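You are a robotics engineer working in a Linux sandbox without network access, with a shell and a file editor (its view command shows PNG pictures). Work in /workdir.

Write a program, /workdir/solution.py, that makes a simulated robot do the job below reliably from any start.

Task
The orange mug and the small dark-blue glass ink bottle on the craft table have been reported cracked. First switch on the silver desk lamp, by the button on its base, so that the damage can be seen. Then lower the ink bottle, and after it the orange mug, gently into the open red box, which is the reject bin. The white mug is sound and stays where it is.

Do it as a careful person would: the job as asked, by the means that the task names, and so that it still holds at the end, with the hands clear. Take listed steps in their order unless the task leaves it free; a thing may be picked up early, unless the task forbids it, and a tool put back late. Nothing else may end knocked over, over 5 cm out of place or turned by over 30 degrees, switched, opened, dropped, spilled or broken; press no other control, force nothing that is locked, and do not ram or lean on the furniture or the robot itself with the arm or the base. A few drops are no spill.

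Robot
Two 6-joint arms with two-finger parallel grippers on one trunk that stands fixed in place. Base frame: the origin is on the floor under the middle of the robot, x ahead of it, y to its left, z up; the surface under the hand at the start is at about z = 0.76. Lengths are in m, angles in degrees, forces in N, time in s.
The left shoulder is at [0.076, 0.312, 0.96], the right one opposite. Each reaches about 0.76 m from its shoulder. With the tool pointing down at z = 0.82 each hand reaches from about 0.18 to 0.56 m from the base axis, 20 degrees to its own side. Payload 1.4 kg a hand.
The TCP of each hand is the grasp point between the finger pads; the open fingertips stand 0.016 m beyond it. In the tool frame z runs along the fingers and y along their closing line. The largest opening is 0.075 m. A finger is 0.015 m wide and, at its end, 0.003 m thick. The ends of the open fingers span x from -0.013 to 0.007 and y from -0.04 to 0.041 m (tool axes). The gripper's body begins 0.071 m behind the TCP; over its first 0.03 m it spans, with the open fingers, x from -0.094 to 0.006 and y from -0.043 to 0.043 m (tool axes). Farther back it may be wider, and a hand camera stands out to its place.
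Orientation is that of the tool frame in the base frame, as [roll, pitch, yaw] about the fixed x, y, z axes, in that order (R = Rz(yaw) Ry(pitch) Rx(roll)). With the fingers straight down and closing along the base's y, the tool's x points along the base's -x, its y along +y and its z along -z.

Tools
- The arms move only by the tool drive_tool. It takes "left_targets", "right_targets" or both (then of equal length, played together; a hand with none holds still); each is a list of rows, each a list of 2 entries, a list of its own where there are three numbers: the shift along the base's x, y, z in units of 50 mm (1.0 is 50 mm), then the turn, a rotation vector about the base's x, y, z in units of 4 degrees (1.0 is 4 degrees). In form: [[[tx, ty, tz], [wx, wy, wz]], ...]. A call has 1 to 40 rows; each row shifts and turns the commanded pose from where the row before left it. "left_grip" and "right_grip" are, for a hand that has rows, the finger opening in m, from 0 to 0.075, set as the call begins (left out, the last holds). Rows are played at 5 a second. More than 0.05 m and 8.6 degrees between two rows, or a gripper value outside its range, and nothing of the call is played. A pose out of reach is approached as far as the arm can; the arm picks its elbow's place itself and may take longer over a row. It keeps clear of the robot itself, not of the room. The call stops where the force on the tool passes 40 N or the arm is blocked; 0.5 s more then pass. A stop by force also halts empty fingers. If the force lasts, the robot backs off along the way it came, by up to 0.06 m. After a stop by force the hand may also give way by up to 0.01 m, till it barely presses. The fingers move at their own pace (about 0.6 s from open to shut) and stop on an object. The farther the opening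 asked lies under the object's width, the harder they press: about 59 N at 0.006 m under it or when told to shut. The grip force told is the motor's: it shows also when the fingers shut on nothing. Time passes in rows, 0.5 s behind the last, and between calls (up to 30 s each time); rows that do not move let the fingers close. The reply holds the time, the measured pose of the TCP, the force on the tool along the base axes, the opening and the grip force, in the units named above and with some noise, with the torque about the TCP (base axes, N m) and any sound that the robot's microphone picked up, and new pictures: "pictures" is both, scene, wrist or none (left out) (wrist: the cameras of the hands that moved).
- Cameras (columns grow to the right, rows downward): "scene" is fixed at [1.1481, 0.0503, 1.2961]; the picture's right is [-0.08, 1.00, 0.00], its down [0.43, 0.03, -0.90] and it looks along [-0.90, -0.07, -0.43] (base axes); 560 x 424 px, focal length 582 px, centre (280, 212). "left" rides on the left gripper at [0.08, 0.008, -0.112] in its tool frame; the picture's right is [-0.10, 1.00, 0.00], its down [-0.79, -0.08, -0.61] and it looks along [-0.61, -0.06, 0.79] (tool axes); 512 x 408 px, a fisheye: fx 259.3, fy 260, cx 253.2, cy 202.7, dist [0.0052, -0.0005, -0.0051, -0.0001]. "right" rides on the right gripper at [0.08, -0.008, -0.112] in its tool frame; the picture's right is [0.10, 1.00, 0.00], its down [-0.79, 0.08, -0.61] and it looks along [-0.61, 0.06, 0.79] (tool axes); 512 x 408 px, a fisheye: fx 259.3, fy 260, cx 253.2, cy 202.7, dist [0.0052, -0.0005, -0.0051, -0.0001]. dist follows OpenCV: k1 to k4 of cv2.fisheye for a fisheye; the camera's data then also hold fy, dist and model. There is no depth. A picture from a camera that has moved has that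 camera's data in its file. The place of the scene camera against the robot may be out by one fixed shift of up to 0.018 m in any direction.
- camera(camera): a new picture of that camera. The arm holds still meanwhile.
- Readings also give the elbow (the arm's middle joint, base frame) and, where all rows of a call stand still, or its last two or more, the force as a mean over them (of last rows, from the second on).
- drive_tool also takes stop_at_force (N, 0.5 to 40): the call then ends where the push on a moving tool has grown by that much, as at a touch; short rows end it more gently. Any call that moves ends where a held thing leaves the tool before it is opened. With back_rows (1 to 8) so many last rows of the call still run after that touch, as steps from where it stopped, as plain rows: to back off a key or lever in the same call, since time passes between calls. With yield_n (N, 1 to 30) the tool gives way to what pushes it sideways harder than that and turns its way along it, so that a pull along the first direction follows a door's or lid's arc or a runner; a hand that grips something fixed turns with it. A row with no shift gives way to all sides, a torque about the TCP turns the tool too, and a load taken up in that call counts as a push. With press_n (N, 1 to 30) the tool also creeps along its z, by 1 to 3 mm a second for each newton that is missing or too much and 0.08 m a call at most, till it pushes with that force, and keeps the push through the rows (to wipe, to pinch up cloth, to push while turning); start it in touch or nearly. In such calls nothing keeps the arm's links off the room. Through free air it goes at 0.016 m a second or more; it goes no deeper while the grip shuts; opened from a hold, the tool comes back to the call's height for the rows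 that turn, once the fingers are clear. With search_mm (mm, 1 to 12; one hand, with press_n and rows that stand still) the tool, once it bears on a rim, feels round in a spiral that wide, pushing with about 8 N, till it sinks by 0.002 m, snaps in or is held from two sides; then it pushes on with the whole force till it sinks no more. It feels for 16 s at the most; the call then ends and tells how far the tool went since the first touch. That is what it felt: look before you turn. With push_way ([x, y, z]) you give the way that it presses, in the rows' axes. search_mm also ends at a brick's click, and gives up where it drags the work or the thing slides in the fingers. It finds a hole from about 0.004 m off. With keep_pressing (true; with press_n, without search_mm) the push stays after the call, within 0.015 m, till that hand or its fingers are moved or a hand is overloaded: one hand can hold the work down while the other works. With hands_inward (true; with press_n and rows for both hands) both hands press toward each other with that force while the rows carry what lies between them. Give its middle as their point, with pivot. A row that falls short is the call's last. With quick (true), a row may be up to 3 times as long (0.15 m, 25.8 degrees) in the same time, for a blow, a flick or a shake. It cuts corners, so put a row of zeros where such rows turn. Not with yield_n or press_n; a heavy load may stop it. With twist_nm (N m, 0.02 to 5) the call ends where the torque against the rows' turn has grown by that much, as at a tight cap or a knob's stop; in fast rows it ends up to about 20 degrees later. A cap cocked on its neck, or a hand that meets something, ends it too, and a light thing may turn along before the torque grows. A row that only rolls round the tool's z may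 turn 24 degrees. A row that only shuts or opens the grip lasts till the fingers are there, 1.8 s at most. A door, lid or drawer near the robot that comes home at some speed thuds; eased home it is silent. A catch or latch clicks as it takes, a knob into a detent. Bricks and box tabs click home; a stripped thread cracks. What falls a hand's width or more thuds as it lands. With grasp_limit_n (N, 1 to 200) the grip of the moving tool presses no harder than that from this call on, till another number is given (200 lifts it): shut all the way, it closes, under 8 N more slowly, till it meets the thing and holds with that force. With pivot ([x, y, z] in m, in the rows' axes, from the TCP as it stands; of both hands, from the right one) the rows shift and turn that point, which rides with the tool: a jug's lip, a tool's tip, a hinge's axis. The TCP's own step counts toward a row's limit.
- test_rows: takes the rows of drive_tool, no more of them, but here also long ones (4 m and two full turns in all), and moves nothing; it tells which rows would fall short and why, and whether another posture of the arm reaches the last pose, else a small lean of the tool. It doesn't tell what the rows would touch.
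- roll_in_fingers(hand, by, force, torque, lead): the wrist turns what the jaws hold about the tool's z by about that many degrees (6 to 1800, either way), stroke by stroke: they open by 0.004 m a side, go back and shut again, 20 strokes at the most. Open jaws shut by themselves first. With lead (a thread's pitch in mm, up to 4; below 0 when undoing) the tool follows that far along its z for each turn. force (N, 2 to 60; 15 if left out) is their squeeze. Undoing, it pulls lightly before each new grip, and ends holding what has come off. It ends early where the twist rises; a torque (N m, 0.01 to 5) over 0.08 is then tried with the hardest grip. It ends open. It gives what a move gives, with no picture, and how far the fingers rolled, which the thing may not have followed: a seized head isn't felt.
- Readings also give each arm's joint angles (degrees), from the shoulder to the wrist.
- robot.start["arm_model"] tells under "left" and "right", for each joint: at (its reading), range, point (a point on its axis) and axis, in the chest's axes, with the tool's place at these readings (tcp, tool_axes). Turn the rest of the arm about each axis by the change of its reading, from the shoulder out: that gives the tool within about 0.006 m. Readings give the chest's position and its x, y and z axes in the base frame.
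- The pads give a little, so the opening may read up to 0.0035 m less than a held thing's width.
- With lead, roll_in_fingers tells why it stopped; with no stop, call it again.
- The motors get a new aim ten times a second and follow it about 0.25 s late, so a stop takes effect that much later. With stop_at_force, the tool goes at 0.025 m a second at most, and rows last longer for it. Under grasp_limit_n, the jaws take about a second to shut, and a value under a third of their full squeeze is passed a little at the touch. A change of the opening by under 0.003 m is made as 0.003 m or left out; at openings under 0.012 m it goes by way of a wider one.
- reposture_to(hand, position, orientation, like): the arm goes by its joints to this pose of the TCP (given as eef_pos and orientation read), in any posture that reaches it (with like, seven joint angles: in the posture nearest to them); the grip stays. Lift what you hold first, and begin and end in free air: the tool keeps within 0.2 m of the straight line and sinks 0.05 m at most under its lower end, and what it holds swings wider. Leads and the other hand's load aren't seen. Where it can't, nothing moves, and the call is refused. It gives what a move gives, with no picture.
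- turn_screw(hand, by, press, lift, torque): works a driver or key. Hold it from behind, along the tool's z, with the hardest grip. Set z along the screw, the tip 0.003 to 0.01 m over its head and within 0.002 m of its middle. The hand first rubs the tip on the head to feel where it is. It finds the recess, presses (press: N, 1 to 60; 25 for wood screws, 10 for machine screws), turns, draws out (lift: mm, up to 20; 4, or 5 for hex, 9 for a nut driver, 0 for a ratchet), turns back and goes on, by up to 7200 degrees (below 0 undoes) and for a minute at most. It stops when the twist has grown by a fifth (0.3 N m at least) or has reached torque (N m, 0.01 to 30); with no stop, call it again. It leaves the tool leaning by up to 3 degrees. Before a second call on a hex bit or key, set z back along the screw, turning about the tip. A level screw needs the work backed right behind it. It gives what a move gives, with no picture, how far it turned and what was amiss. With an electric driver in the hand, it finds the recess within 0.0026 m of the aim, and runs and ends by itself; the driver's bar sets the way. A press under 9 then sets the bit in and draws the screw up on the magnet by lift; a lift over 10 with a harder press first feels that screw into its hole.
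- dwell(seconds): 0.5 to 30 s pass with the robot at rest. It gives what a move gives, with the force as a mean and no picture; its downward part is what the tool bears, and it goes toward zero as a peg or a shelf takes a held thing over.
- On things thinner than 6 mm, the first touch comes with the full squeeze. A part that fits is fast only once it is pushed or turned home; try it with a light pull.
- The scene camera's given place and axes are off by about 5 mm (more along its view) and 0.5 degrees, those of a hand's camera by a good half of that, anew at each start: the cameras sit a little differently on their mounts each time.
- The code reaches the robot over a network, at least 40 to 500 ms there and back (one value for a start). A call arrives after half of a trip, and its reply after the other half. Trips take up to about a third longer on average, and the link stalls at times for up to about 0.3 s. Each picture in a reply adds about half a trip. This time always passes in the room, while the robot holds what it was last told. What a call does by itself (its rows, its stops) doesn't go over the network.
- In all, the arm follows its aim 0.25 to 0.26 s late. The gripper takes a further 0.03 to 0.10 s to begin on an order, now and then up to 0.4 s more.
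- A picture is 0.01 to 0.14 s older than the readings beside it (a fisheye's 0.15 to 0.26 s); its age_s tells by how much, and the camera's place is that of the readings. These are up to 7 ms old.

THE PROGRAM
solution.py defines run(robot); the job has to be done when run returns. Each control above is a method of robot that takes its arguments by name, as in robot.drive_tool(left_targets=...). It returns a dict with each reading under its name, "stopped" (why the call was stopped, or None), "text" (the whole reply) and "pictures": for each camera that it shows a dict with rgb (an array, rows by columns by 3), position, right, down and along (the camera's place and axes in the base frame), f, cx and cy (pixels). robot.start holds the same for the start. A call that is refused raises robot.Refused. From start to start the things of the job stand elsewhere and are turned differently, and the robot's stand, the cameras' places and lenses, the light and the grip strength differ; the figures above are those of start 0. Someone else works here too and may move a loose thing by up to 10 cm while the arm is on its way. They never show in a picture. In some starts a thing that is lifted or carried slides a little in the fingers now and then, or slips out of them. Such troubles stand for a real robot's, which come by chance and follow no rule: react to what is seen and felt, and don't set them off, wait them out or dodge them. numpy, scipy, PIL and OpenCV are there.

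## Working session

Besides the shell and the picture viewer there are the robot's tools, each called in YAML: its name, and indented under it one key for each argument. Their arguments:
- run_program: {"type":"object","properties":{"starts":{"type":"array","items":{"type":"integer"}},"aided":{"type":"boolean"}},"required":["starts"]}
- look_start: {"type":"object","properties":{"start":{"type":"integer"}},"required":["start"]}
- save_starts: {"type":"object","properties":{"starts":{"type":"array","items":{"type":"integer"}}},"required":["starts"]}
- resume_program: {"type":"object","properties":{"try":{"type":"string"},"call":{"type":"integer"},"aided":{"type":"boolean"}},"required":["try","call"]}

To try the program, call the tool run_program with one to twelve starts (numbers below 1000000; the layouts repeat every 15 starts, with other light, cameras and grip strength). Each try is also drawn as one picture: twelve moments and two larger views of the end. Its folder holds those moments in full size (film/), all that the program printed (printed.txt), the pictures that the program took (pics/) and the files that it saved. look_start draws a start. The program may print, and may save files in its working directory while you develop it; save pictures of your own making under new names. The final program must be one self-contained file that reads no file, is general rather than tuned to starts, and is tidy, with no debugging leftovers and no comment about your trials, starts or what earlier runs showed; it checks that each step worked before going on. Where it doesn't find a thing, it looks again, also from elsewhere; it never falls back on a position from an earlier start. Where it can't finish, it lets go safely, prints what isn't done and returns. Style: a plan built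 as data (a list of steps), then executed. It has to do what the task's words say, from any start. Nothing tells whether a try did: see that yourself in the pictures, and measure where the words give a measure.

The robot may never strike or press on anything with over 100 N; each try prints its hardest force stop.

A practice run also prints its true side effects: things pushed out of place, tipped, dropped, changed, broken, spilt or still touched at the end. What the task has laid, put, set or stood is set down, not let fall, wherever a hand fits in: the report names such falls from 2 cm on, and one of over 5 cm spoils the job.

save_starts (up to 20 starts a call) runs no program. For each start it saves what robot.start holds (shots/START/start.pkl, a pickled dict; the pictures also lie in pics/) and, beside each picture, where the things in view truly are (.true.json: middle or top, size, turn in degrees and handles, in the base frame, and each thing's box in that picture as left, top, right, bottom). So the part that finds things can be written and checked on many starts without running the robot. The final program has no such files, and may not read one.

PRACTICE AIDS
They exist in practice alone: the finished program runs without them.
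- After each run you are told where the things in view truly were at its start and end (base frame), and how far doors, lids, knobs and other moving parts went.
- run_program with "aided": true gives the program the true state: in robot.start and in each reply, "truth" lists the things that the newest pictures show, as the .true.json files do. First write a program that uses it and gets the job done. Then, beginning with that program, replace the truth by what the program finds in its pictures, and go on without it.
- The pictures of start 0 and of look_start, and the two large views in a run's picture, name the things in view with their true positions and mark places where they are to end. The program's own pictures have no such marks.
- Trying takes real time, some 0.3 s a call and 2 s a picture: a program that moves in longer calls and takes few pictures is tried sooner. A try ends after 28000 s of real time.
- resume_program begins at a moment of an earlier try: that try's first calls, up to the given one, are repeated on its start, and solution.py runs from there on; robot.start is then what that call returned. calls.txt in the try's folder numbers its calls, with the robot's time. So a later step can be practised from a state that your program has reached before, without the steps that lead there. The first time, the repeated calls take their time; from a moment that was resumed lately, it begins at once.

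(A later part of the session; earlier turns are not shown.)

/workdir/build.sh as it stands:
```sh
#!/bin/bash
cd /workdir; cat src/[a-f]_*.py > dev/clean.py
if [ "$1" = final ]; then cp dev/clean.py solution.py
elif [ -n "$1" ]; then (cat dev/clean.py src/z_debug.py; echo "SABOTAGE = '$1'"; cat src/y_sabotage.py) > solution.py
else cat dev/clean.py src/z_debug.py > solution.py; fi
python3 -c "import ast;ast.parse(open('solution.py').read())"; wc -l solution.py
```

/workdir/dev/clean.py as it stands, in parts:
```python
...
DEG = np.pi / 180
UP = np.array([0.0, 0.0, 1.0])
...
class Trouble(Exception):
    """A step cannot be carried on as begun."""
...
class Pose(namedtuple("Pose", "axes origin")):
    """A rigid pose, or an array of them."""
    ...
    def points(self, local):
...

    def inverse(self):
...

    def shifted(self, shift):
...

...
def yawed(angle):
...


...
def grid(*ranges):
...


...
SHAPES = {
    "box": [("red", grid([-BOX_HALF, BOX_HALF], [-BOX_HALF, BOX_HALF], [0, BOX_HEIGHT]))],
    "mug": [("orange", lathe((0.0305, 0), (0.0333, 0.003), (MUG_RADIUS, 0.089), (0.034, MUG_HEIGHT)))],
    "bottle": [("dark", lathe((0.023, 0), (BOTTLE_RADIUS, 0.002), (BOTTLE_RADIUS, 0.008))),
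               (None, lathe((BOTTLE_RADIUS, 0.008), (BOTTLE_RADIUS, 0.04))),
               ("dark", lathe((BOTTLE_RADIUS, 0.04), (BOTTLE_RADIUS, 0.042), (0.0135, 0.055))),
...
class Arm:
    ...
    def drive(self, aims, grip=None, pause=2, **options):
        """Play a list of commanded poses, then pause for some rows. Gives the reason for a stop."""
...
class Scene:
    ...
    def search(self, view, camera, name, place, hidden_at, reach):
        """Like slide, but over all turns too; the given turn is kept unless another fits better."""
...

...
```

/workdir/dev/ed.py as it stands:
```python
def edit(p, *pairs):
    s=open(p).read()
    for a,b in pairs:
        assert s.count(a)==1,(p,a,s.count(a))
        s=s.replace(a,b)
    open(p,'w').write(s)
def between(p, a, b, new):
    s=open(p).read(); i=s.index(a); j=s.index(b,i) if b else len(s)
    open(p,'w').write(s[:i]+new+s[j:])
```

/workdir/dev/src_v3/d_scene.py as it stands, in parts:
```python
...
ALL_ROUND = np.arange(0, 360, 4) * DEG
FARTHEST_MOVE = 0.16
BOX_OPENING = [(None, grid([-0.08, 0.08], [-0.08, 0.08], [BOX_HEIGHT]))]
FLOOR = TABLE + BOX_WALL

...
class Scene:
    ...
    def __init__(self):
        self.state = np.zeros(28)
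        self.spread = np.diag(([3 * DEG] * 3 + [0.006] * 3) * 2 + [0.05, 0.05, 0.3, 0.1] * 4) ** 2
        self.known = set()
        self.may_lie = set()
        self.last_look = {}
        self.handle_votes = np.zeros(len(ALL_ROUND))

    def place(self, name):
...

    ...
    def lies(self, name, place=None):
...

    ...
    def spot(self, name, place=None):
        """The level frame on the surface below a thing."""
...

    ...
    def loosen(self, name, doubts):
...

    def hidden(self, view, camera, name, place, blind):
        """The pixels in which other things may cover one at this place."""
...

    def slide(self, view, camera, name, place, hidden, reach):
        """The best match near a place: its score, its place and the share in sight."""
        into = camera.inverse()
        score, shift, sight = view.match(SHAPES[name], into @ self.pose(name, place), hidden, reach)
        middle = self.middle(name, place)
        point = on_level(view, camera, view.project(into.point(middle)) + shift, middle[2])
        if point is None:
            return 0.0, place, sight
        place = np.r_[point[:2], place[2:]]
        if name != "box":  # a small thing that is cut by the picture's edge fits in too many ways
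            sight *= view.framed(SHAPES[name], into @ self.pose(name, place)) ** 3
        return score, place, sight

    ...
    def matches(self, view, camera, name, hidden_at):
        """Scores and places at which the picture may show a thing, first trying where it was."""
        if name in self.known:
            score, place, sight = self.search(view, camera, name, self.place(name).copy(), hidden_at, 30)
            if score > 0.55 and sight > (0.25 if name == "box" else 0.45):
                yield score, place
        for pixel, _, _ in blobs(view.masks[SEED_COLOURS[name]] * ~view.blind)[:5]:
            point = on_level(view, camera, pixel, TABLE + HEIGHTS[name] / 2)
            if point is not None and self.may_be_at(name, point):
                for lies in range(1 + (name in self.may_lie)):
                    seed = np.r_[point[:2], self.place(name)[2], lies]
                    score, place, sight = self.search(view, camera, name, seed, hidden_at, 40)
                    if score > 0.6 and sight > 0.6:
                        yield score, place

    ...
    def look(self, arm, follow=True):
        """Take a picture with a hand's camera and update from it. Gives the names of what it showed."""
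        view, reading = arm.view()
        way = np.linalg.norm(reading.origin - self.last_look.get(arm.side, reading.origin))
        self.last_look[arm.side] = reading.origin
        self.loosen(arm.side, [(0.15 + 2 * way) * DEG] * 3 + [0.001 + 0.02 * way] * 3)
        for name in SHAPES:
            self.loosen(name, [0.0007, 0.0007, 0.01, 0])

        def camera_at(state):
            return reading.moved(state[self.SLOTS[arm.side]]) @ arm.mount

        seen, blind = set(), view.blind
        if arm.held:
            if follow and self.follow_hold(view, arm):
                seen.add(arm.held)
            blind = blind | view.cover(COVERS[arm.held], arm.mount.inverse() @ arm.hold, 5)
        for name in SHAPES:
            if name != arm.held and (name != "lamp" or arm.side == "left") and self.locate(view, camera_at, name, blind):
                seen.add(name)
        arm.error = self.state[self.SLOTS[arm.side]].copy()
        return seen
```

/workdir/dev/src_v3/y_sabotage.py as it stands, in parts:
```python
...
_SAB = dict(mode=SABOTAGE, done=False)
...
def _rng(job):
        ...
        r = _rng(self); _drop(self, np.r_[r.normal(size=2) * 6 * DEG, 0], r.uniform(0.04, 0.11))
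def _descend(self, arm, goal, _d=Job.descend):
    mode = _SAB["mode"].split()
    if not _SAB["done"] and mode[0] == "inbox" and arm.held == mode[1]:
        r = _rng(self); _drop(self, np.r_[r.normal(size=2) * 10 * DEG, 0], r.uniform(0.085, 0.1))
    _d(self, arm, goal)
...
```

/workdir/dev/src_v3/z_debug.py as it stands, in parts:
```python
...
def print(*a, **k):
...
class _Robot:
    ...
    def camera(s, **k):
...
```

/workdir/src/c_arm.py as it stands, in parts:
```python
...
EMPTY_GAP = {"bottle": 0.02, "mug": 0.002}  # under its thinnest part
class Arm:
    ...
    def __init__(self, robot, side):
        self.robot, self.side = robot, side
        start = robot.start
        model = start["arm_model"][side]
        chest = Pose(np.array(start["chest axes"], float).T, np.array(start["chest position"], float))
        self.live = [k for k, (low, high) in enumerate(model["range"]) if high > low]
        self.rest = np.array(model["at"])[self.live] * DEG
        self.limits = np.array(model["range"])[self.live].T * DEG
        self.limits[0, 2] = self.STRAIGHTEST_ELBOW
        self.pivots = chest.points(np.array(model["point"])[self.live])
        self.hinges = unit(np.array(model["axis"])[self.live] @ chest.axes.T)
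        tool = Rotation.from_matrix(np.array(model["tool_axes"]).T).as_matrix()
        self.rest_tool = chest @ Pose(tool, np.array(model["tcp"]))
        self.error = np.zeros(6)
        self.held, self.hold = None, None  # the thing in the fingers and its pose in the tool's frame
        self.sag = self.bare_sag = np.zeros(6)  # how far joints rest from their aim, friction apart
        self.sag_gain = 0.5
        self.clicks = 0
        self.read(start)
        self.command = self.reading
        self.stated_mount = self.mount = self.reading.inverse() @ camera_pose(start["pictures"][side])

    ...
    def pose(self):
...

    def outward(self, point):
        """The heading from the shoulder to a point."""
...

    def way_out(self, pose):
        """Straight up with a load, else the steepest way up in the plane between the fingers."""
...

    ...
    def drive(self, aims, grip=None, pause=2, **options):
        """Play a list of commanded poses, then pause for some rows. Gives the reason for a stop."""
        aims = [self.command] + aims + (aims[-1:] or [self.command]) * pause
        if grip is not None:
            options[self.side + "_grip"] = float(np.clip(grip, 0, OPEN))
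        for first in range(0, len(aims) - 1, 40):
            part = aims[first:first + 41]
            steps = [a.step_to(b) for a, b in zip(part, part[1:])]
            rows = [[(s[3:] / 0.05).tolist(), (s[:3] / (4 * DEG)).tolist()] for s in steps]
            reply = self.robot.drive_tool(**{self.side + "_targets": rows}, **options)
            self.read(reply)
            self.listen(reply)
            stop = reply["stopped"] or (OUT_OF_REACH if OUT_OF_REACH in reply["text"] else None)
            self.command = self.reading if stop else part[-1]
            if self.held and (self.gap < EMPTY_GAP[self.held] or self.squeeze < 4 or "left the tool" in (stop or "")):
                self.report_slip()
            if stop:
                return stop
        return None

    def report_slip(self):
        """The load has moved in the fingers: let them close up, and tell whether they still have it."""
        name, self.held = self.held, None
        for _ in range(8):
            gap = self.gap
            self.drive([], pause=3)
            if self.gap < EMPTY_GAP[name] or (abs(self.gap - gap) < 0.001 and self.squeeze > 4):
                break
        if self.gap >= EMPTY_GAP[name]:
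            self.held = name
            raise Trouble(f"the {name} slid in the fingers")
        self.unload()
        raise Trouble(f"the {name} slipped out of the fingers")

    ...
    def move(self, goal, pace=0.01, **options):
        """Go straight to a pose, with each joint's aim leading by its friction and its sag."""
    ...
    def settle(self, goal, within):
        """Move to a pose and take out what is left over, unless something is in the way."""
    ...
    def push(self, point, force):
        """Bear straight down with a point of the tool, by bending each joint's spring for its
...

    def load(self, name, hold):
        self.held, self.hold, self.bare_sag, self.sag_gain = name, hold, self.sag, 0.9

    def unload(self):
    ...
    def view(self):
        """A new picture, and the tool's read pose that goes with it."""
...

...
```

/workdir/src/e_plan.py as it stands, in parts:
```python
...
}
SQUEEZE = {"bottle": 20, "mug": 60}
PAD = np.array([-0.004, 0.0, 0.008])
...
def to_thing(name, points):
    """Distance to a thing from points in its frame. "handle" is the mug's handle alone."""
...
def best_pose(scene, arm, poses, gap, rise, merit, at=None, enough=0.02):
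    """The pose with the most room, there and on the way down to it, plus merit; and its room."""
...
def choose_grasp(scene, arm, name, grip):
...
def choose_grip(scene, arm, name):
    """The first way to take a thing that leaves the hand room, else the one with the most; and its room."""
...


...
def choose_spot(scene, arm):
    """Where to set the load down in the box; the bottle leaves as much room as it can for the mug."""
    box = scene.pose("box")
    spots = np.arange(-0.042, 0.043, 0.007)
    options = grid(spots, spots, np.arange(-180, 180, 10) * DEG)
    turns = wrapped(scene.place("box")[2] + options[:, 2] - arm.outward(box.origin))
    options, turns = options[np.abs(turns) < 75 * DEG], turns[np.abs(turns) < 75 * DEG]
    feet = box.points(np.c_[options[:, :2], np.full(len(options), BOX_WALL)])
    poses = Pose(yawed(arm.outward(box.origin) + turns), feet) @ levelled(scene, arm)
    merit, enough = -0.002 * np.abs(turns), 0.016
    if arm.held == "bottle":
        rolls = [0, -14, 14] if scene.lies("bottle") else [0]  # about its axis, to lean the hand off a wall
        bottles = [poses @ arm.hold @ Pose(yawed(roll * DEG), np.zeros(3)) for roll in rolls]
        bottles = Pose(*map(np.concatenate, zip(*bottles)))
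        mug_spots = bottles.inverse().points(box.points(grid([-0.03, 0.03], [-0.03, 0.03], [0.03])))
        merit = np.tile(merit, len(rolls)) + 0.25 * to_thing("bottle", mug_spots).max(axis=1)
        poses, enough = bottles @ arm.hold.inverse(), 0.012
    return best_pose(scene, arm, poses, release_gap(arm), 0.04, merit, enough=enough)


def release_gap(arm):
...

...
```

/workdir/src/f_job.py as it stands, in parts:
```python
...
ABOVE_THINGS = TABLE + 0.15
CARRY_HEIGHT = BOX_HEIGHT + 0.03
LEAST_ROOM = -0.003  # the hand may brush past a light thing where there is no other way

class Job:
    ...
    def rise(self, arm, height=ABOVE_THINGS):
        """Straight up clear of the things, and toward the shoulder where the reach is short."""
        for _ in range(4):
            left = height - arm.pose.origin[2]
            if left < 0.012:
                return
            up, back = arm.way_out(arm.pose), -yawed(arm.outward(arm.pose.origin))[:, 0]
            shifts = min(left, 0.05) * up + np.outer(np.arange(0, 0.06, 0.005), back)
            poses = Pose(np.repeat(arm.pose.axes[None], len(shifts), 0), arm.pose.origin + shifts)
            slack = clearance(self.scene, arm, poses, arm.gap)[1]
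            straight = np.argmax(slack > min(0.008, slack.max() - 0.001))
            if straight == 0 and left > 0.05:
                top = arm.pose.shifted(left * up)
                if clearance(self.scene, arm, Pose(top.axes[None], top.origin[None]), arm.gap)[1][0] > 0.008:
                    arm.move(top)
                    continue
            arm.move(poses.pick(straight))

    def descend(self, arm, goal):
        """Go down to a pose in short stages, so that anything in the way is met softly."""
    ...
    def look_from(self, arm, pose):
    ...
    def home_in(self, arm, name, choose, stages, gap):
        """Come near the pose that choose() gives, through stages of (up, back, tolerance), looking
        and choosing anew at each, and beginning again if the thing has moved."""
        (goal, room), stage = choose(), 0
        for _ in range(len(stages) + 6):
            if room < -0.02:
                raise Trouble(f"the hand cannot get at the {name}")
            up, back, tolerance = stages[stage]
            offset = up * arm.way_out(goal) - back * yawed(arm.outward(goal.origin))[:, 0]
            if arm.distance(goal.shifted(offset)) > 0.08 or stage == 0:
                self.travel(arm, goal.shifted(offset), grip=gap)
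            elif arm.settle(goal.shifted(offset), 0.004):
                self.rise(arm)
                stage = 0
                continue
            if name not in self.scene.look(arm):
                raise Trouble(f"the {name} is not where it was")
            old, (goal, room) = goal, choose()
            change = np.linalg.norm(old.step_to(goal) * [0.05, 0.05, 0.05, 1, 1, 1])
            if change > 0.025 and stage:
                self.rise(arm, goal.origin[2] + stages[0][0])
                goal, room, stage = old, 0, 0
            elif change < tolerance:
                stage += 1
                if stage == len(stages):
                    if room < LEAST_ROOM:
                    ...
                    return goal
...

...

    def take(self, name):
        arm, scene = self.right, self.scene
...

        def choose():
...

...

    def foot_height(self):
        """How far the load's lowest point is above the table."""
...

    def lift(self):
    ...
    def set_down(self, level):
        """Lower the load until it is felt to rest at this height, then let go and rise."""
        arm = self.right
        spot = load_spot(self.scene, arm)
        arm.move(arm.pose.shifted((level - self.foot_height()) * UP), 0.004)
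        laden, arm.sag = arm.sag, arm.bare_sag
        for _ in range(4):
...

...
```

```bash
cd /workdir/dev; python3 - <<'E'
from ed import *
# --- arm: feel slides by the gap
edit('/workdir/src/c_arm.py',
('''        self.held, self.hold = None, None  # the thing in the fingers and its pose in the tool's frame
''','''        self.held, self.hold = None, None  # the thing in the fingers and its pose in the tool's frame
        self.least_gap = 0.0  # under this, the load has slid
'''),
('''            if self.held and (self.gap < EMPTY_GAP[self.held] or self.squeeze < 4 or "left the tool" in (stop or "")):''',
 '''            if self.held and (self.gap < self.least_gap or self.squeeze < 4 or "left the tool" in (stop or "")):'''),
('''            self.held = name
            raise Trouble(f"the {name} slid in the fingers")''','''            self.held, self.least_gap = name, self.gap_floor()
            raise Trouble(f"the {name} slid in the fingers")'''),
('''    def load(self, name, hold):
        self.held, self.hold, self.bare_sag, self.sag_gain = name, hold, self.sag, 0.9
''','''    def gap_floor(self):
        """A solid thing keeps its width in the fingers, while a pinched wall may settle."""
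        return self.gap - 0.002 if self.gap > 0.025 else EMPTY_GAP["mug"]

    def load(self, name, hold):
        self.held, self.hold, self.least_gap = name, hold, self.gap_floor()
        self.bare_sag, self.sag_gain = self.sag, 0.9
'''))
# --- scene: hidden is not gone; posture is kept unless in doubt
edit('/workdir/src/d_scene.py',
('''        self.may_lie = set()
''','''        self.may_lie = set()  # things that may be either way up
        self.out_of_sight = set()  # things that the last picture could not have shown
'''),
('''                for lies in range(1 + (name in self.may_lie)):
''','''                for lies in (0, 1) if name in self.may_lie else (self.lies(name),):
'''),
('''            if score > 0.55 and sight > (0.25 if name == "box" else 0.45):
''','''            if score > 0.55 and sight > LEAST_SIGHT[name]:
'''),
('''FARTHEST_MOVE = 0.16
''','''FARTHEST_MOVE = 0.16
LEAST_SIGHT = {"box": 0.25, "mug": 0.45, "bottle": 0.45}
'''),
('''    def slide(self, view,''','''    def share_in_sight(self, view, camera, name, blind):
        cover = view.cover(SHAPES[name], camera.inverse() @ self.pose(name), 0)
        return np.sum(cover & ~self.hidden(view, camera, name, self.place(name), blind)) / (np.sum(cover) + 1)

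    def slide(self, view,'''),
('''        arm.error = self.state[self.SLOTS[arm.side]].copy()
''','''        self.out_of_sight = {name for name in self.known - seen - {"lamp"}
                             if self.share_in_sight(view, camera_at(self.state), name, blind) < LEAST_SIGHT[name] + 0.1}
        arm.error = self.state[self.SLOTS[arm.side]].copy()
'''))
# --- plan: roll a lying load
edit('/workdir/src/e_plan.py',
('''    merit, enough = -0.002 * np.abs(turns), 0.016
    if arm.held == "bottle":
        rolls = [0, -14, 14] if scene.lies("bottle") else [0]  # about its axis, to lean the hand off a wall
        bottles = [poses @ arm.hold @ Pose(yawed(roll * DEG), np.zeros(3)) for roll in rolls]
        bottles = Pose(*map(np.concatenate, zip(*bottles)))
        mug_spots = bottles.inverse().points(box.points(grid([-0.03, 0.03], [-0.03, 0.03], [0.03])))
        merit = np.tile(merit, len(rolls)) + 0.25 * to_thing("bottle", mug_spots).max(axis=1)
        poses, enough = bottles @ arm.hold.inverse(), 0.012
    return best_pose(scene, arm, poses, release_gap(arm), 0.04, merit, enough=enough)
''','''    rolls = LYING_ROLLS[arm.held] if scene.lies(arm.held) else [0]
    loads = [poses @ arm.hold @ Pose(yawed(roll * DEG), np.zeros(3)) for roll in rolls]
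    loads = Pose(*map(np.concatenate, zip(*loads)))
    merit, enough = -0.002 * (np.abs(turns) + np.abs(rolls)[:, None] * DEG).ravel(), 0.016
    if arm.held == "bottle":
        mug_spots = loads.inverse().points(box.points(grid([-0.03, 0.03], [-0.03, 0.03], [0.03])))
        merit, enough = merit + 0.25 * to_thing("bottle", mug_spots).max(axis=1), 0.012
    return best_pose(scene, arm, loads @ arm.hold.inverse(), release_gap(arm), 0.04, merit, enough=enough)
'''),
('''SQUEEZE = {''','''LYING_ROLLS = {"bottle": [-14, 0, 14], "mug": [-14, 0, 16, 32]}  # to lean the hand off a wall of the box
SQUEEZE = {'''))
# --- job
p='/workdir/src/f_job.py'
edit(p,
('''            if name not in self.scene.look(arm):
''','''            if name not in self.scene.look(arm) | self.scene.out_of_sight:
'''))
between(p,'    def take(self, name):','    def foot_height','''    def hover_over(self, name, stages):
        """Come over a thing with the fingers set for it. Gives the way to take it and the pose for that."""
        arm, scene = self.right, self.scene
        grip = choose_grip(scene, arm, name)[0]
        stages = [(grip.hover + up, back, tolerance) for up, back, tolerance in stages]
        return grip, self.home_in(arm, name, lambda: choose_grasp(scene, arm, name, grip), stages, grip.opening)

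    def take(self, name):
        arm, scene = self.right, self.scene
        if name in scene.may_lie:  # a near look tells which way up it is
            goal = choose_grasp(scene, arm, name, choose_grip(scene, arm, name)[0])[0]
            self.look_from(arm, goal.shifted(0.1 * arm.way_out(goal) - 0.04 * yawed(arm.outward(goal.origin))[:, 0]))
            scene.may_lie.discard(name)
        grip = choose_grip(scene, arm, name)[0]
        stages = [(grip.hover + 0.045, 0.04, 0.025), (grip.hover, 0.0, 0.005)]
        goal = self.home_in(arm, name, lambda: choose_grasp(scene, arm, name, grip), stages, grip.opening)
        relative = scene.spot(name).origin - goal.origin
        self.descend(arm, goal)
        for _ in range(4):
            arm.settle(goal, 0.004)
            scene.look(arm)  # from so low it may be hidden; then the fingers' gap will tell
            goal = Pose(goal.axes, scene.spot(name).origin - relative)
            off = goal.origin - arm.pose.origin
            if np.linalg.norm(off) < 0.005:
                break
            if np.linalg.norm(off[:2]) > 0.012:
                raise Trouble(f"the {name} has moved")
        else:
            raise Trouble(f"the fingers do not get round the {name}")
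        arm.grip(0.0, grasp_limit_n=SQUEEZE[name])
        if not grip.gaps[0] < arm.gap < grip.gaps[1]:
            arm.grip(grip.opening)
            raise Trouble(f"the fingers did not close on the {name}")
        self.taken_from = arm.pose
        arm.load(name, arm.pose.inverse() @ scene.pose(name))
        scene.known.discard(name)
        scene.loosen(arm.side, [0.5 * DEG] * 3 + [0.003] * 3)
        self.pick_up()

    def pick_up(self):
        """Lift the load in stages, feeling and then looking how it sits. If it has slid, put it back."""
        arm = self.right
        seat = arm.hold.origin
        try:
            for height in (0.02, 0.04, 0.06):
                self.rise(arm, self.taken_from.origin[2] + height)
            self.lift()
            self.scene.look(arm)
            if np.linalg.norm(arm.hold.origin - seat) > LONGEST_SLIDE / 2:
                raise Trouble(f"the {arm.held} hangs too low in the fingers")
        except Trouble:
            if arm.held:
                arm.hold = Pose(arm.hold.axes, seat)
                self.set_down(LONGEST_SLIDE)
            raise

''')
between(p,'    def hover_over','    def take(self','')
edit(p,
('''LEAST_ROOM = ''','''LONGEST_SLIDE = 0.05  # of a load that is still in the fingers
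LEAST_ROOM = '''),
('''        """Lower the load until it is felt to rest at this height, then let go and rise."""''',
 '''        """Lower the load to this height and on until it is felt to rest, then let go and rise."""'''),
('''        arm.move(arm.pose.shifted((level - self.foot_height()) * UP), 0.004)
''','''        if self.foot_height() > level:
            arm.move(arm.pose.shifted((level - self.foot_height()) * UP), 0.004)
'''),
('''        for _ in range(4):
            if arm.push(spot.origin, 2.5) < 0.003:''','''        for _ in range(12):
            if arm.push(spot.origin, 2.5) < 0.003:'''))
E
cd ..; grep -h "push<set_down" runs/023*/log.txt | grep -o "foot [-0-9.]*" | tr '\n' ' ' | cut -c1-600; grep -h -B1 -A3 "move<set_down" runs/023_start32[45]/log.txt | cut -c1-170
```

```text
foot 5.3 foot 5.9 foot 6.4 foot 6.7 foot 6.1 foot 6.5 foot 5.1 foot 6.1 foot 6.0 foot 6.3 foot 7.3 foot 8.1 foot 5.7 foot 6.1 foot 5.8 foot 6.2 foot 5.7 foot 6.2 foot 8.0 foot 8.5 foot 9.6 foot 10.5 foot 7.2 foot 7.6 foot 5.5 foot 5.9 foot 5.8 foot 6.5 foot 6.8 foot 7.6 foot 5.7 foot 6.3 
#52   LOOK r err [ 0.9  1.4 -4. ] [ 3. -1. -0.] box(4,0,-0) 0.2s
#53 t=87.6 r move<set_down<lower_into_box at [ 0.449 -0.2    0.8  ] off [0.9 0.6 6. ] 0.1deg gap 0.0499 sq 16.2 F [2.0, 0.9, 5.2] q3 112 sag [-0.3 -0.2 -0.5] foot 10.0 
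#54 t=89.3 r push<set_down<lower_into_box at [ 0.449 -0.2    0.8  ]  gap 0.0499 sq 16.6 F [-0.7, -0.7, 4.4] q3 112 sag [ 0. -0. -0.] foot 9.6 
#55 t=91.0 r push<set_down<lower_into_box at [ 0.449 -0.2    0.801]  gap 0.0499 sq 16.5 F [-2.1, -2.2, 0.0] q3 112 sag [ 0. -0. -0.] foot 10.5 
      TRUE before release box [ 423. -184.  760.] tilt 0.0 mug [490.  30. 760.] tilt 0.0 bottle [ 454. -205.  764.] tilt 2.0
--
#86   LOOK r err [ 0.8  0.8 -3.3] [ 3. -3.  0.] box(4,1,1) 0.2s
#87 t=147.2 r move<set_down<lower_into_box at [ 0.384 -0.166  0.843] off [-0.5 -1.1  3.4] 0.1deg gap 0.0062 sq 56.5 F [0.6, 2.4, 2.3] q3 108 sag [-0.6 -0.6 -0.7] foot 7.4
#88 t=148.9 r push<set_down<lower_into_box at [ 0.383 -0.166  0.843]  gap 0.0062 sq 56.5 F [-0.2, 0.3, 3.3] q3 108 sag [-0.1 -0.1 -0. ] foot 7.2 
#89 t=150.4 r push<set_down<lower_into_box at [ 0.384 -0.166  0.843]  gap 0.0062 sq 56.0 F [-3.4, -1.6, -1.8] q3 108 sag [-0.1 -0.1 -0. ] foot 7.6 
      TRUE before release box [ 423. -184.  760.] tilt 0.0 mug [ 408. -148.  764.] tilt 2.0 bottle [ 455. -204.  764.] tilt 0.0
--
#48   LOOK r err [-1.5 -0.4  3.5] [ 8. -3.  2.] box(7,-3,0) mug(5,-2,0) 0.2s
#49 t=87.7 r move<set_down<lower_into_box at [ 0.386 -0.171  0.793] off [-0.1  1.   1.9] 0.4deg gap 0.0513 sq 16.3 F [-3.8, -0.9, 1.2] q3 121 sag [-0.4 -0.5  0. ] foot 5.
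#50 t=89.5 r push<set_down<lower_into_box at [ 0.385 -0.171  0.793]  gap 0.0513 sq 15.7 F [0.2, -1.4, 4.2] q3 121 sag [ 0.2 -0.3  0.2] foot 5.5 
#51 t=91.3 r push<set_down<lower_into_box at [ 0.386 -0.171  0.793]  gap 0.0513 sq 15.5 F [-0.2, 0.2, -0.2] q3 121 sag [ 0.2 -0.3  0.2] foot 5.9 
      TRUE before release box [ 351. -155.  760.] tilt 0.0 mug [490.  80. 760.] tilt 0.0 bottle [ 386. -172.  764.] tilt 1.0
--
#80   LOOK r err [-1.2 -0.2  3.8] [ 3. -3.  1.] box(7,-3,0) 0.2s
#81 t=146.8 r move<set_down<lower_into_box at [ 0.316 -0.149  0.843] off [0.1 0.5 2.3] 0.3deg gap 0.0068 sq 54.0 F [0.0, 0.2, 1.1] q3 124 sag [-0.8 -0.3 -1. ] foot 6.4 
#82 t=148.7 r push<set_down<lower_into_box at [ 0.315 -0.149  0.842]  gap 0.0068 sq 53.9 F [-0.8, -0.9, 3.3] q3 124 sag [ 0.2 -0.2  0. ] foot 5.8 
#83 t=150.5 r push<set_down<lower_into_box at [ 0.316 -0.148  0.843]  gap 0.0068 sq 54.5 F [-0.4, 0.3, -1.4] q3 124 sag [ 0.2 -0.2  0. ] foot 6.5 
      TRUE before release box [ 351. -155.  760.] tilt 0.0 mug [ 333. -123.  764.] tilt 1.0 bottle [ 387. -172.  764.] tilt 0.0
```

```bash
cd /workdir; python3 - <<'E'
import re,glob,numpy as np
for f in sorted(glob.glob('runs/01[3-9]*/log.txt')+glob.glob('runs/02*/log.txt')):
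    first=False
    for l in open(f):
        if 'grip<_g<take' in l: first=True
        m=re.search(r'HELD (\w+) .*in tool \[(.*?)\]',l)
        if m and first:
            first=False; n=np.linalg.norm(np.array(m[2].split(),float))
            if (m[1]=='bottle' and n>36) or (m[1]=='mug' and n>84): print(f,l[:220])
E
```

```text
runs/019_start312/log.txt #74   LOOK r err [ 0.5 -1.   1.9] [ 5. -1.  1.] box(11,-6,1) HELD mug [ 9. -8.  4.] tilt 2/3.0 in tool [ 27. -36.  73.] 0.2s

runs/023_start203/log.txt #88   LOOK r err [-0.8  1.2 -1.8] [ 3. -7. -4.] box(6,-3,0) HELD mug [ 3. -9.  3.] tilt 8/12.0 in tool [48. 25. 97.] 0.1s

runs/024_start315/log.txt #35   LOOK r err [ 2.  -1.2 -0.1] [3. 2. 0.] HELD bottle [ 6. -4.  3.] tilt 1/1.0 in tool [ 8. -0. 55.] box(6,-5,0) 0.2s

runs/024_start315/log.txt #106   LOOK r err [ 1.9 -1.3  2.3] [-1. 16.  3.] box(6,11,2) HELD mug [-1. 11.  2.] tilt 3/3.0 in tool [22. 36. 74.] 0.2s
```

```bash
cd /workdir/dev; python3 - <<'E'
from ed import *
p='/workdir/src/f_job.py'
between(p,'    def pick_up(self):','    def foot_height','''    def pick_up(self):
        """Lift the load in stages and feel how it sits. If it slides off its seat, put it back."""
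        arm = self.right
        try:
            for height in (0.02, 0.04, 0.06):
                self.rise(arm, self.taken_from.origin[2] + height)
            self.lift()
        except Trouble:
            if arm.held:
                self.set_down(LONGEST_SLIDE)
            raise
        self.scene.look(arm)

''')
edit('/workdir/src/y_sabotage.py',
('''def _descend(self''','''_rise0 = Job.rise
def _rise(self, arm, height=ABOVE_THINGS):
    import sys
    _rise0(self, arm, height); mode = _SAB["mode"].split()
    if mode[0] == "slack" and arm.held and arm.held in mode[1:] and arm.held not in _SAB and sys._getframe(1).f_code.co_name in ("pick_up", "lift"):
        r = _rng(self); r.uniform(size=len(arm.held)); h = r.uniform(0.02, 0.1)
        if arm.pose.origin[2] - self.taken_from.origin[2] > h - 0.012 or sys._getframe(1).f_code.co_name == "lift":
            _SAB[arm.held] = True; name, arm.held = arm.held, None
            print(f"SABOTAGE slack {name} at {arm.pose.origin[2] - self.taken_from.origin[2]:.3f}")
            arm.drive([], grip=0.0, pause=3, grasp_limit_n=1)
            arm.drive([], grip=0.0, pause=4, grasp_limit_n=SQUEEZE[name]); arm.held = name
            arm.drive([], pause=1)
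Job.rise = _rise
def _descend(self'''))
E
cd ..; ./build.sh "slack bottle mug"
```

```text
1556 solution.py
```

run_program:
  starts: [300,301,302,303]
  aided: true

```text
start 300: the program ran to its end; ended at 145 s after 92 calls; force stops 0; side effects: none; picture: runs/025_start300/film.png
truly, at the start (base frame, m): desk lamp switch middle [0.453, 0.227, 0.782], slid to -0.0 (shut 0.0, open 0.002); blue ink bottle middle [0.42, 0.06, 0.794], turned -90.0 degrees; open gift box middle [0.466, -0.138, 0.8], turned 173.0 degrees; gift mug middle [0.523, 0.052, 0.805], turned -167.0 degrees; lid middle [0.42, 0.06, 0.823], turned -90.0 degrees; desk lamp middle [0.5, 0.299, 0.988], turned 180.0 degrees; transfer mug middle [0.499, -0.34, 0.805], turned 0.0 degrees; glue stick middle [0.66, 0.08, 0.808], turned -90.0 degrees
truly, at the end (base frame, m): desk lamp switch middle [0.453, 0.227, 0.782], slid to -0.0 (shut 0.0, open 0.002); blue ink bottle middle [0.425, -0.143, 0.798], turned -92.0 degrees; open gift box middle [0.466, -0.138, 0.8], turned 173.0 degrees; gift mug middle [0.481, -0.109, 0.809], turned 164.0 degrees; lid middle [0.425, -0.143, 0.827], turned -92.0 degrees; desk lamp middle [0.5, 0.299, 0.988], turned 180.0 degrees; transfer mug middle [0.499, -0.34, 0.805], turned 0.0 degrees
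truly, parts that move: desk lamp switch slides from 0 (shut) to 2 (open) mm: -0 at the start, -0 to 0.9 on the way, -0 at the end

start 301: the program ran to its end; ended at 145 s after 94 calls; force stops 0; side effects: none; picture: runs/025_start301/film.png
truly, at the start (base frame, m): desk lamp switch middle [0.403, 0.177, 0.782], slid to -0.0 (shut 0.0, open 0.002); blue ink bottle middle [0.37, 0.01, 0.794], turned -90.0 degrees; open gift box middle [0.432, -0.226, 0.8], turned 176.0 degrees; gift mug middle [0.509, 0.03, 0.805], turned 0.0 degrees; desk lamp middle [0.45, 0.249, 0.988], turned 180.0 degrees; lid middle [0.37, 0.01, 0.823], turned -90.0 degrees; transfer mug middle [0.449, -0.39, 0.805], turned 0.0 degrees; invitation box middle [0.635, 0.2, 0.766], turned -93.0 degrees; marker pen middle [0.59, -0.09, 0.769], turned -82.0 degrees; glue stick middle [0.61, 0.03, 0.808], turned -90.0 degrees
truly, at the end (base frame, m): desk lamp switch middle [0.403, 0.177, 0.782], slid to -0.0 (shut 0.0, open 0.002); blue ink bottle middle [0.395, -0.211, 0.798], turned -135.0 degrees; open gift box middle [0.432, -0.226, 0.8], turned 176.0 degrees; gift mug middle [0.48, -0.221, 0.809], turned -68.0 degrees; lid middle [0.395, -0.211, 0.827], turned -135.0 degrees; desk lamp middle [0.45, 0.249, 0.988], turned 180.0 degrees; transfer mug middle [0.449, -0.39, 0.805], turned 0.0 degrees
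truly, parts that move: desk lamp switch slides from 0 (shut) to 2 (open) mm: -0 at the start, -0 to 0.8 on the way, -0 at the end

start 302: the program ran to its end; ended at 192 s after 93 calls; force stops 0; side effects: none; picture: runs/025_start302/film.png
truly, at the start (base frame, m): desk lamp switch middle [0.353, 0.127, 0.782], slid to -0.0 (shut 0.0, open 0.002); blue ink bottle middle [0.32, -0.04, 0.794], turned -90.0 degrees; open gift box middle [0.314, -0.239, 0.8], turned -53.0 degrees; gift mug middle [0.459, -0.02, 0.805], turned 0.0 degrees; lid middle [0.32, -0.04, 0.823], turned -90.0 degrees; marker pen middle [0.54, -0.14, 0.769], turned -82.0 degrees; transfer mug middle [0.399, -0.44, 0.805], turned 0.0 degrees; desk lamp middle [0.4, 0.199, 0.988], turned 180.0 degrees; glue stick middle [0.56, -0.02, 0.808], turned -90.0 degrees; roll of washi tape middle [0.55, -0.28, 0.767], turned -90.0 degrees; pencil middle [0.585, -0.14, 0.764], turned -95.0 degrees; roll of washi tape middle [0.58, -0.33, 0.767], turned -90.0 degrees; roll of washi tape middle [0.55, -0.38, 0.767], turned -90.0 degrees; pulp coaster middle [0.57, 0.5, 0.761], turned -90.0 degrees
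truly, at the end (base frame, m): desk lamp switch middle [0.353, 0.127, 0.782], slid to -0.0 (shut 0.0, open 0.002); blue ink bottle middle [0.292, -0.276, 0.798], turned -70.0 degrees; open gift box middle [0.314, -0.239, 0.8], turned -53.0 degrees; gift mug middle [0.341, -0.206, 0.809], turned -18.0 degrees; lid middle [0.292, -0.276, 0.827], turned -70.0 degrees; desk lamp middle [0.4, 0.199, 0.988], turned 180.0 degrees; transfer mug middle [0.399, -0.44, 0.805], turned 0.0 degrees; pulp coaster middle [0.57, 0.5, 0.761], turned -90.0 degrees; invitation box middle [0.6, 0.32, 0.766], turned -91.0 degrees; marker pen middle [0.54, -0.14, 0.769], turned -82.0 degrees; roll of washi tape middle [0.55, -0.28, 0.767], turned -90.0 degrees; glue stick middle [0.56, -0.02, 0.808], turned -90.0 degrees
truly, parts that move: desk lamp switch slides from 0 (shut) to 2 (open) mm: -0 at the start, -0 to 1.8 on the way, -0 at the end

start 303: the program ran to its end; ended at 152 s after 94 calls; force stops 0; side effects: none; picture: runs/025_start303/film.png
truly, at the start (base frame, m): desk lamp switch middle [0.403, 0.227, 0.782], slid to -0.0 (shut 0.0, open 0.002); blue ink bottle middle [0.37, 0.06, 0.794], turned -90.0 degrees; open gift box middle [0.354, -0.178, 0.8], turned -7.0 degrees; gift mug middle [0.488, 0.023, 0.805], turned 89.0 degrees; lid middle [0.37, 0.06, 0.823], turned -90.0 degrees; desk lamp middle [0.45, 0.299, 0.988], turned 180.0 degrees; transfer mug middle [0.449, -0.34, 0.805], turned 0.0 degrees; marker pen middle [0.59, -0.04, 0.769], turned -82.0 degrees; roll of washi tape middle [0.6, -0.18, 0.767], turned -90.0 degrees
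truly, at the end (base frame, m): desk lamp switch middle [0.403, 0.227, 0.782], slid to -0.0 (shut 0.0, open 0.002); blue ink bottle middle [0.392, -0.189, 0.798], turned -148.0 degrees; open gift box middle [0.354, -0.178, 0.8], turned -7.0 degrees; gift mug middle [0.349, -0.139, 0.809], turned 22.0 degrees; desk lamp middle [0.45, 0.299, 0.988], turned 180.0 degrees; lid middle [0.392, -0.189, 0.827], turned -148.0 degrees; transfer mug middle [0.449, -0.34, 0.805], turned 0.0 degrees; invitation box middle [0.65, 0.42, 0.766], turned -91.0 degrees
truly, parts that move: desk lamp switch slides from 0 (shut) to 2 (open) mm: -0 at the start, -0 to 1.6 on the way, -0 at the end
```

```bash
cd /workdir; for s in 300 303; do grep -A12 "grip<_g<take" runs/025_start$s/log.txt | cut -c1-190 | sed 's/ F \[[^]]*\]//' | head -28; done
```

```text
#30 t=44.4 r grip<_g<take at [0.423 0.053 0.788]  gap 0.0515 sq 16.7 q3 52 sag [ 0.4 -0.5  0.2]  
#31 t=46.2 r move<rise<_rise at [0.42  0.05  0.796] off [ -3.   -3.5 -11.3] 1.6deg gap 0.0515 sq 16.7 q3 50 sag [ 0.4 -0.5  0.2] foot 7.9 
#32 t=48.3 r move<rise<_rise at [0.421 0.05  0.829] off [1.3 0.9 1.7] 0.1deg gap 0.0515 sq 16.9 q3 44 sag [-0.9 -0.4 -0.1] foot 41.0 
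#33 t=49.9 r move<rise<_rise at [0.421 0.05  0.848] off [-0.2 -0.5  0.2] 0.1deg gap 0.0515 sq 16.8 q3 39 sag [-1.1  0.3 -0.4] foot 59.4 
#34 t=52.4 r move<rise<_rise at [0.404 0.035 0.895] off [-2.5 -0.9 -3.3] 0.4deg gap 0.0515 sq 16.9 q3 44 sag [-1.1  0.3 -0.5] foot 105.9 
SABOTAGE slack bottle at 0.107
#35 t=54.6 r _rise<lift<_lift at [0.403 0.035 0.899]  gap 0.0515 sq 6.0 q3 43 sag [-1.  -0.1 -0.3]  
#36 t=56.0 r _rise<lift<_lift at [0.403 0.036 0.902]  gap 0.0515 sq 17.2 q3 42 sag [-1.  -0.1 -0.3]  
#37 t=56.8 r _rise<lift<_lift at [0.403 0.036 0.902]  gap 0.0515 sq 17.2 q3 42 sag [-1.  -0.1 -0.3] foot 113.2 
#38   LOOK r err [ 1.6 -1.   0.3] [ 4.  1. -0.] HELD bottle [ 6. -5.  1.] tilt 2/2.0 in tool [ 2. -0. 28.] box(8,-5,1) 0.2s
      plan [ 0.428 -0.131  0.791] heading -6 lean 14 room 14 0.4s
#39 t=61.0 r move<travel<home_in at [ 0.401 -0.143  0.914] off [-0.3  0.4  2.2] 0.5deg gap 0.0515 sq 17.2 q3 94 sag [-1.  -0.1 -0.3] foot 126.0 
#40   LOOK r err [ 1.5 -1.2  0.3] [6. 0. 5.] HELD bottle [ 8. -5.  3.] tilt 1/2.0 in tool [ 2. -0. 28.] box(7,-5,0) mug(6,-6,-1) 0.2s
--
#65 t=100.4 r grip<_g<take at [0.564 0.026 0.834]  gap 0.0079 sq 59.2 q3 51 sag [ 0.2 -0.2 -0.1]  
#66 t=102.5 r move<rise<_rise at [0.556 0.02  0.84 ] off [ -7.9  -5.2 -13.9] 2.9deg gap 0.0079 sq 59.1 q3 48 sag [ 0.2 -0.2 -0.1] foot 4.3 
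#67 t=104.1 r move<rise<_rise at [0.557 0.02  0.85 ] off [ 0.6 -0.1 -4. ] 0.3deg gap 0.0079 sq 58.6 q3 46 sag [-0.7 -0.3 -1.7] foot 14.0 
#68 t=105.9 r move<rise<_rise at [0.556 0.019 0.868] off [-0.8 -0.8 -6.5] 0.5deg gap 0.0079 sq 59.1 q3 41 sag [-1.1 -0.1 -1.6] foot 31.2 
#69 t=107.9 r move<rise<_rise at [0.555 0.018 0.893] off [-0.9 -1.1 -0.6] 0.3deg gap 0.0079 sq 58.6 q3 32 sag [-1.1 -0.4 -1.5] foot 56.9 
SABOTAGE slack mug at 0.059
#70 t=109.2 r _rise<pick_up<take at [0.555 0.019 0.891]  gap 0.0086 sq 5.9 q3 34 sag [-1.  -0.4 -1.5]  
#71 t=110.6 r _rise<pick_up<take at [0.555 0.018 0.89 ]  gap 0.0077 sq 59.7 q3 34 sag [-1.  -0.4 -1.5]  
#72 t=111.4 r _rise<pick_up<take at [0.555 0.018 0.89 ]  gap 0.0077 sq 59.0 q3 34 sag [-1.  -0.4 -1.5] foot 53.3 
#73 t=113.8 r move<rise<_rise at [0.539 0.007 0.935] off [ 1.1 -0.2 -4.6] 0.6deg gap 0.0077 sq 58.5 q3 32 sag [-1.  -0.4 -1.5] foot 98.4 
#74   LOOK r err [ 1.3 -1.   1. ] [ 4. -2.  2.] box(6,-5,1) HELD mug [ 3. -6.  1.] tilt 3/3.0 in tool [41. 33. 60.] 0.1s
      plan [ 0.507 -0.149  0.838] heading 4 lean 33 room 17 0.4s
#75 t=118.0 r move<travel<home_in at [ 0.478 -0.162  0.957] off [-0.2 -2.7 -0.9] 0.4deg gap 0.0073 sq 59.0 q3 92 sag [-1.4  0.  -1.7] foot 122.7 
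#35 t=52.0 r grip<_g<take at [0.368 0.055 0.79 ]  gap 0.051 sq 18.2 q3 88 sag [ 0.2 -0.2  0.2]  
#36 t=53.8 r move<rise<_rise at [0.365 0.051 0.802] off [-3.3 -3.9 -7.6] 1.7deg gap 0.051 sq 18.9 q3 86 sag [ 0.2 -0.2  0.2] foot 11.4 
#37 t=55.7 r move<rise<_rise at [0.364 0.05  0.828] off [-0.7 -1.3 -1.5] 0.1deg gap 0.051 sq 18.1 q3 85 sag [-0.7 -0.  -0.6] foot 37.6 
#38 t=57.6 r move<rise<_rise at [0.365 0.051 0.848] off [ 0.2  0.8 -1.7] 0.2deg gap 0.051 sq 18.7 q3 82 sag [-0.5 -0.5 -0.2] foot 57.3 
SABOTAGE slack bottle at 0.058
#39 t=58.8 r _rise<pick_up<take at [0.366 0.05  0.85 ]  gap 0.0512 sq 4.9 q3 82 sag [-0.7 -0.4 -0.2]  
#40 t=60.3 r _rise<pick_up<take at [0.365 0.05  0.851]  gap 0.051 sq 18.5 q3 82 sag [-0.7 -0.4 -0.2]  
#41 t=61.1 r _rise<pick_up<take at [0.365 0.05  0.851]  gap 0.051 sq 18.8 q3 82 sag [-0.7 -0.4 -0.2] foot 60.2 
#42 t=63.4 r move<rise<_rise at [0.365 0.05  0.9  ] off [ 0.3  0.  -0.3] 0.1deg gap 0.051 sq 18.7 q3 74 sag [-0.7 -0.4 -0.2] foot 109.7 
#43   LOOK r err [-5.  -2.   3.1] [ 9. -3. -4.] HELD bottle [ 3.  1. -0.] tilt 3/2.0 in tool [ 1.  0. 31.] box(4,2,1) mug(4,3,-1) 0.2s
      plan [ 0.383 -0.193  0.794] heading -6 lean 19 room 12 0.4s
#44 t=69.2 r move<travel<home_in at [ 0.352 -0.203  0.916] off [-2.2 -1.1  1.9] 0.1deg gap 0.051 sq 18.8 q3 117 sag [-0.7 -0.4 -0.2] foot 125.8 
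#45   LOOK r err [-5.3  0.1  3.7] [ 6. -1.  2.] HELD bottle [2. 3. 4.] tilt 2/2.0 in tool [ 2. -0. 31.] box(6,2,1) mug(4,4,-1) 0.2s
--
#68 t=106.5 r grip<_g<take at [ 0.501 -0.023  0.835]  gap 0.0071 sq 50.2 q3 68 sag [ 0.2  0.  -0.1]  
#69 t=108.3 r move<rise<_rise at [ 0.496 -0.026  0.845] off [ -5.3  -3.5 -10.3] 1.8deg gap 0.007 sq 50.6 q3 65 sag [ 0.2  0.  -0.1] foot 8.4 
#70 t=110.4 r move<rise<_rise at [ 0.496 -0.028  0.87 ] off [-0.1 -1.2 -5.2] 0.8deg gap 0.007 sq 50.1 q3 60 sag [-0.5 -0.6 -0.4] foot 32.8 
#71 t=112.2 r move<rise<_rise at [ 0.496 -0.028  0.895] off [ 0.3 -0.4  0.4] 0.0deg gap 0.007 sq 50.2 q3 55 sag [-0.9 -0.4 -0.6] foot 58.4 
#72 t=114.7 r move<rise<_rise at [ 0.495 -0.029  0.947] off [-1.1 -0.6  0.4] 0.0deg gap 0.007 sq 50.1 q3 39 sag [-1.  -0.3 -0.6] foot 110.4 
SABOTAGE slack mug at 0.112
#73 t=116.1 r _rise<lift<_lift at [ 0.495 -0.029  0.943]  gap 0.0084 sq 4.4 q3 38 sag [-0.8 -0.6 -0.5]  
#74 t=117.5 r _rise<lift<_lift at [ 0.496 -0.028  0.942]  gap 0.0069 sq 50.0 q3 38 sag [-0.8 -0.6 -0.5]  
#75 t=118.4 r _rise<lift<_lift at [ 0.496 -0.029  0.942]  gap 0.0069 sq 49.9 q3 38 sag [-0.8 -0.6 -0.5] foot 104.9 
#76   LOOK r err [-5.6 -0.5  2.8] [ 5.  2. -3.] HELD mug [1. 5. 2.] tilt 3/4.0 in tool [21. 35. 71.] 0.1s
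      plan [ 0.313 -0.169  0.84 ] heading -36 lean 19 room 16 0.5s
#77 t=125.0 r move<travel<home_in at [ 0.285 -0.184  0.959] off [-1.  -1.  -0.4] 0.5deg gap 0.0064 sq 49.9 q3 115 sag [-0.8 -0.6 -0.5] foot 123.1 
#78   LOOK r err [-5.4 -0.6  3.2] [ 4. -3.  2.] box(5,2,-0) HELD mug [-1.  5.  5.] tilt 4/5.0 in tool [27. 34. 70.] 0.2s
```

```bash
cd /workdir/dev; python3 - <<'E'
from ed import *
edit('/workdir/src/y_sabotage.py',
("arm.drive([], grip=0.0, pause=3, grasp_limit_n=1)","arm.drive([], grip=max(0.0125, arm.gap + 0.004), pause=1)"),
("h = r.uniform(0.02, 0.1)","h = r.uniform(0.025, 0.085)"))
E
cd ..; ./build.sh "slack bottle mug"
```

```text
1556 solution.py
```

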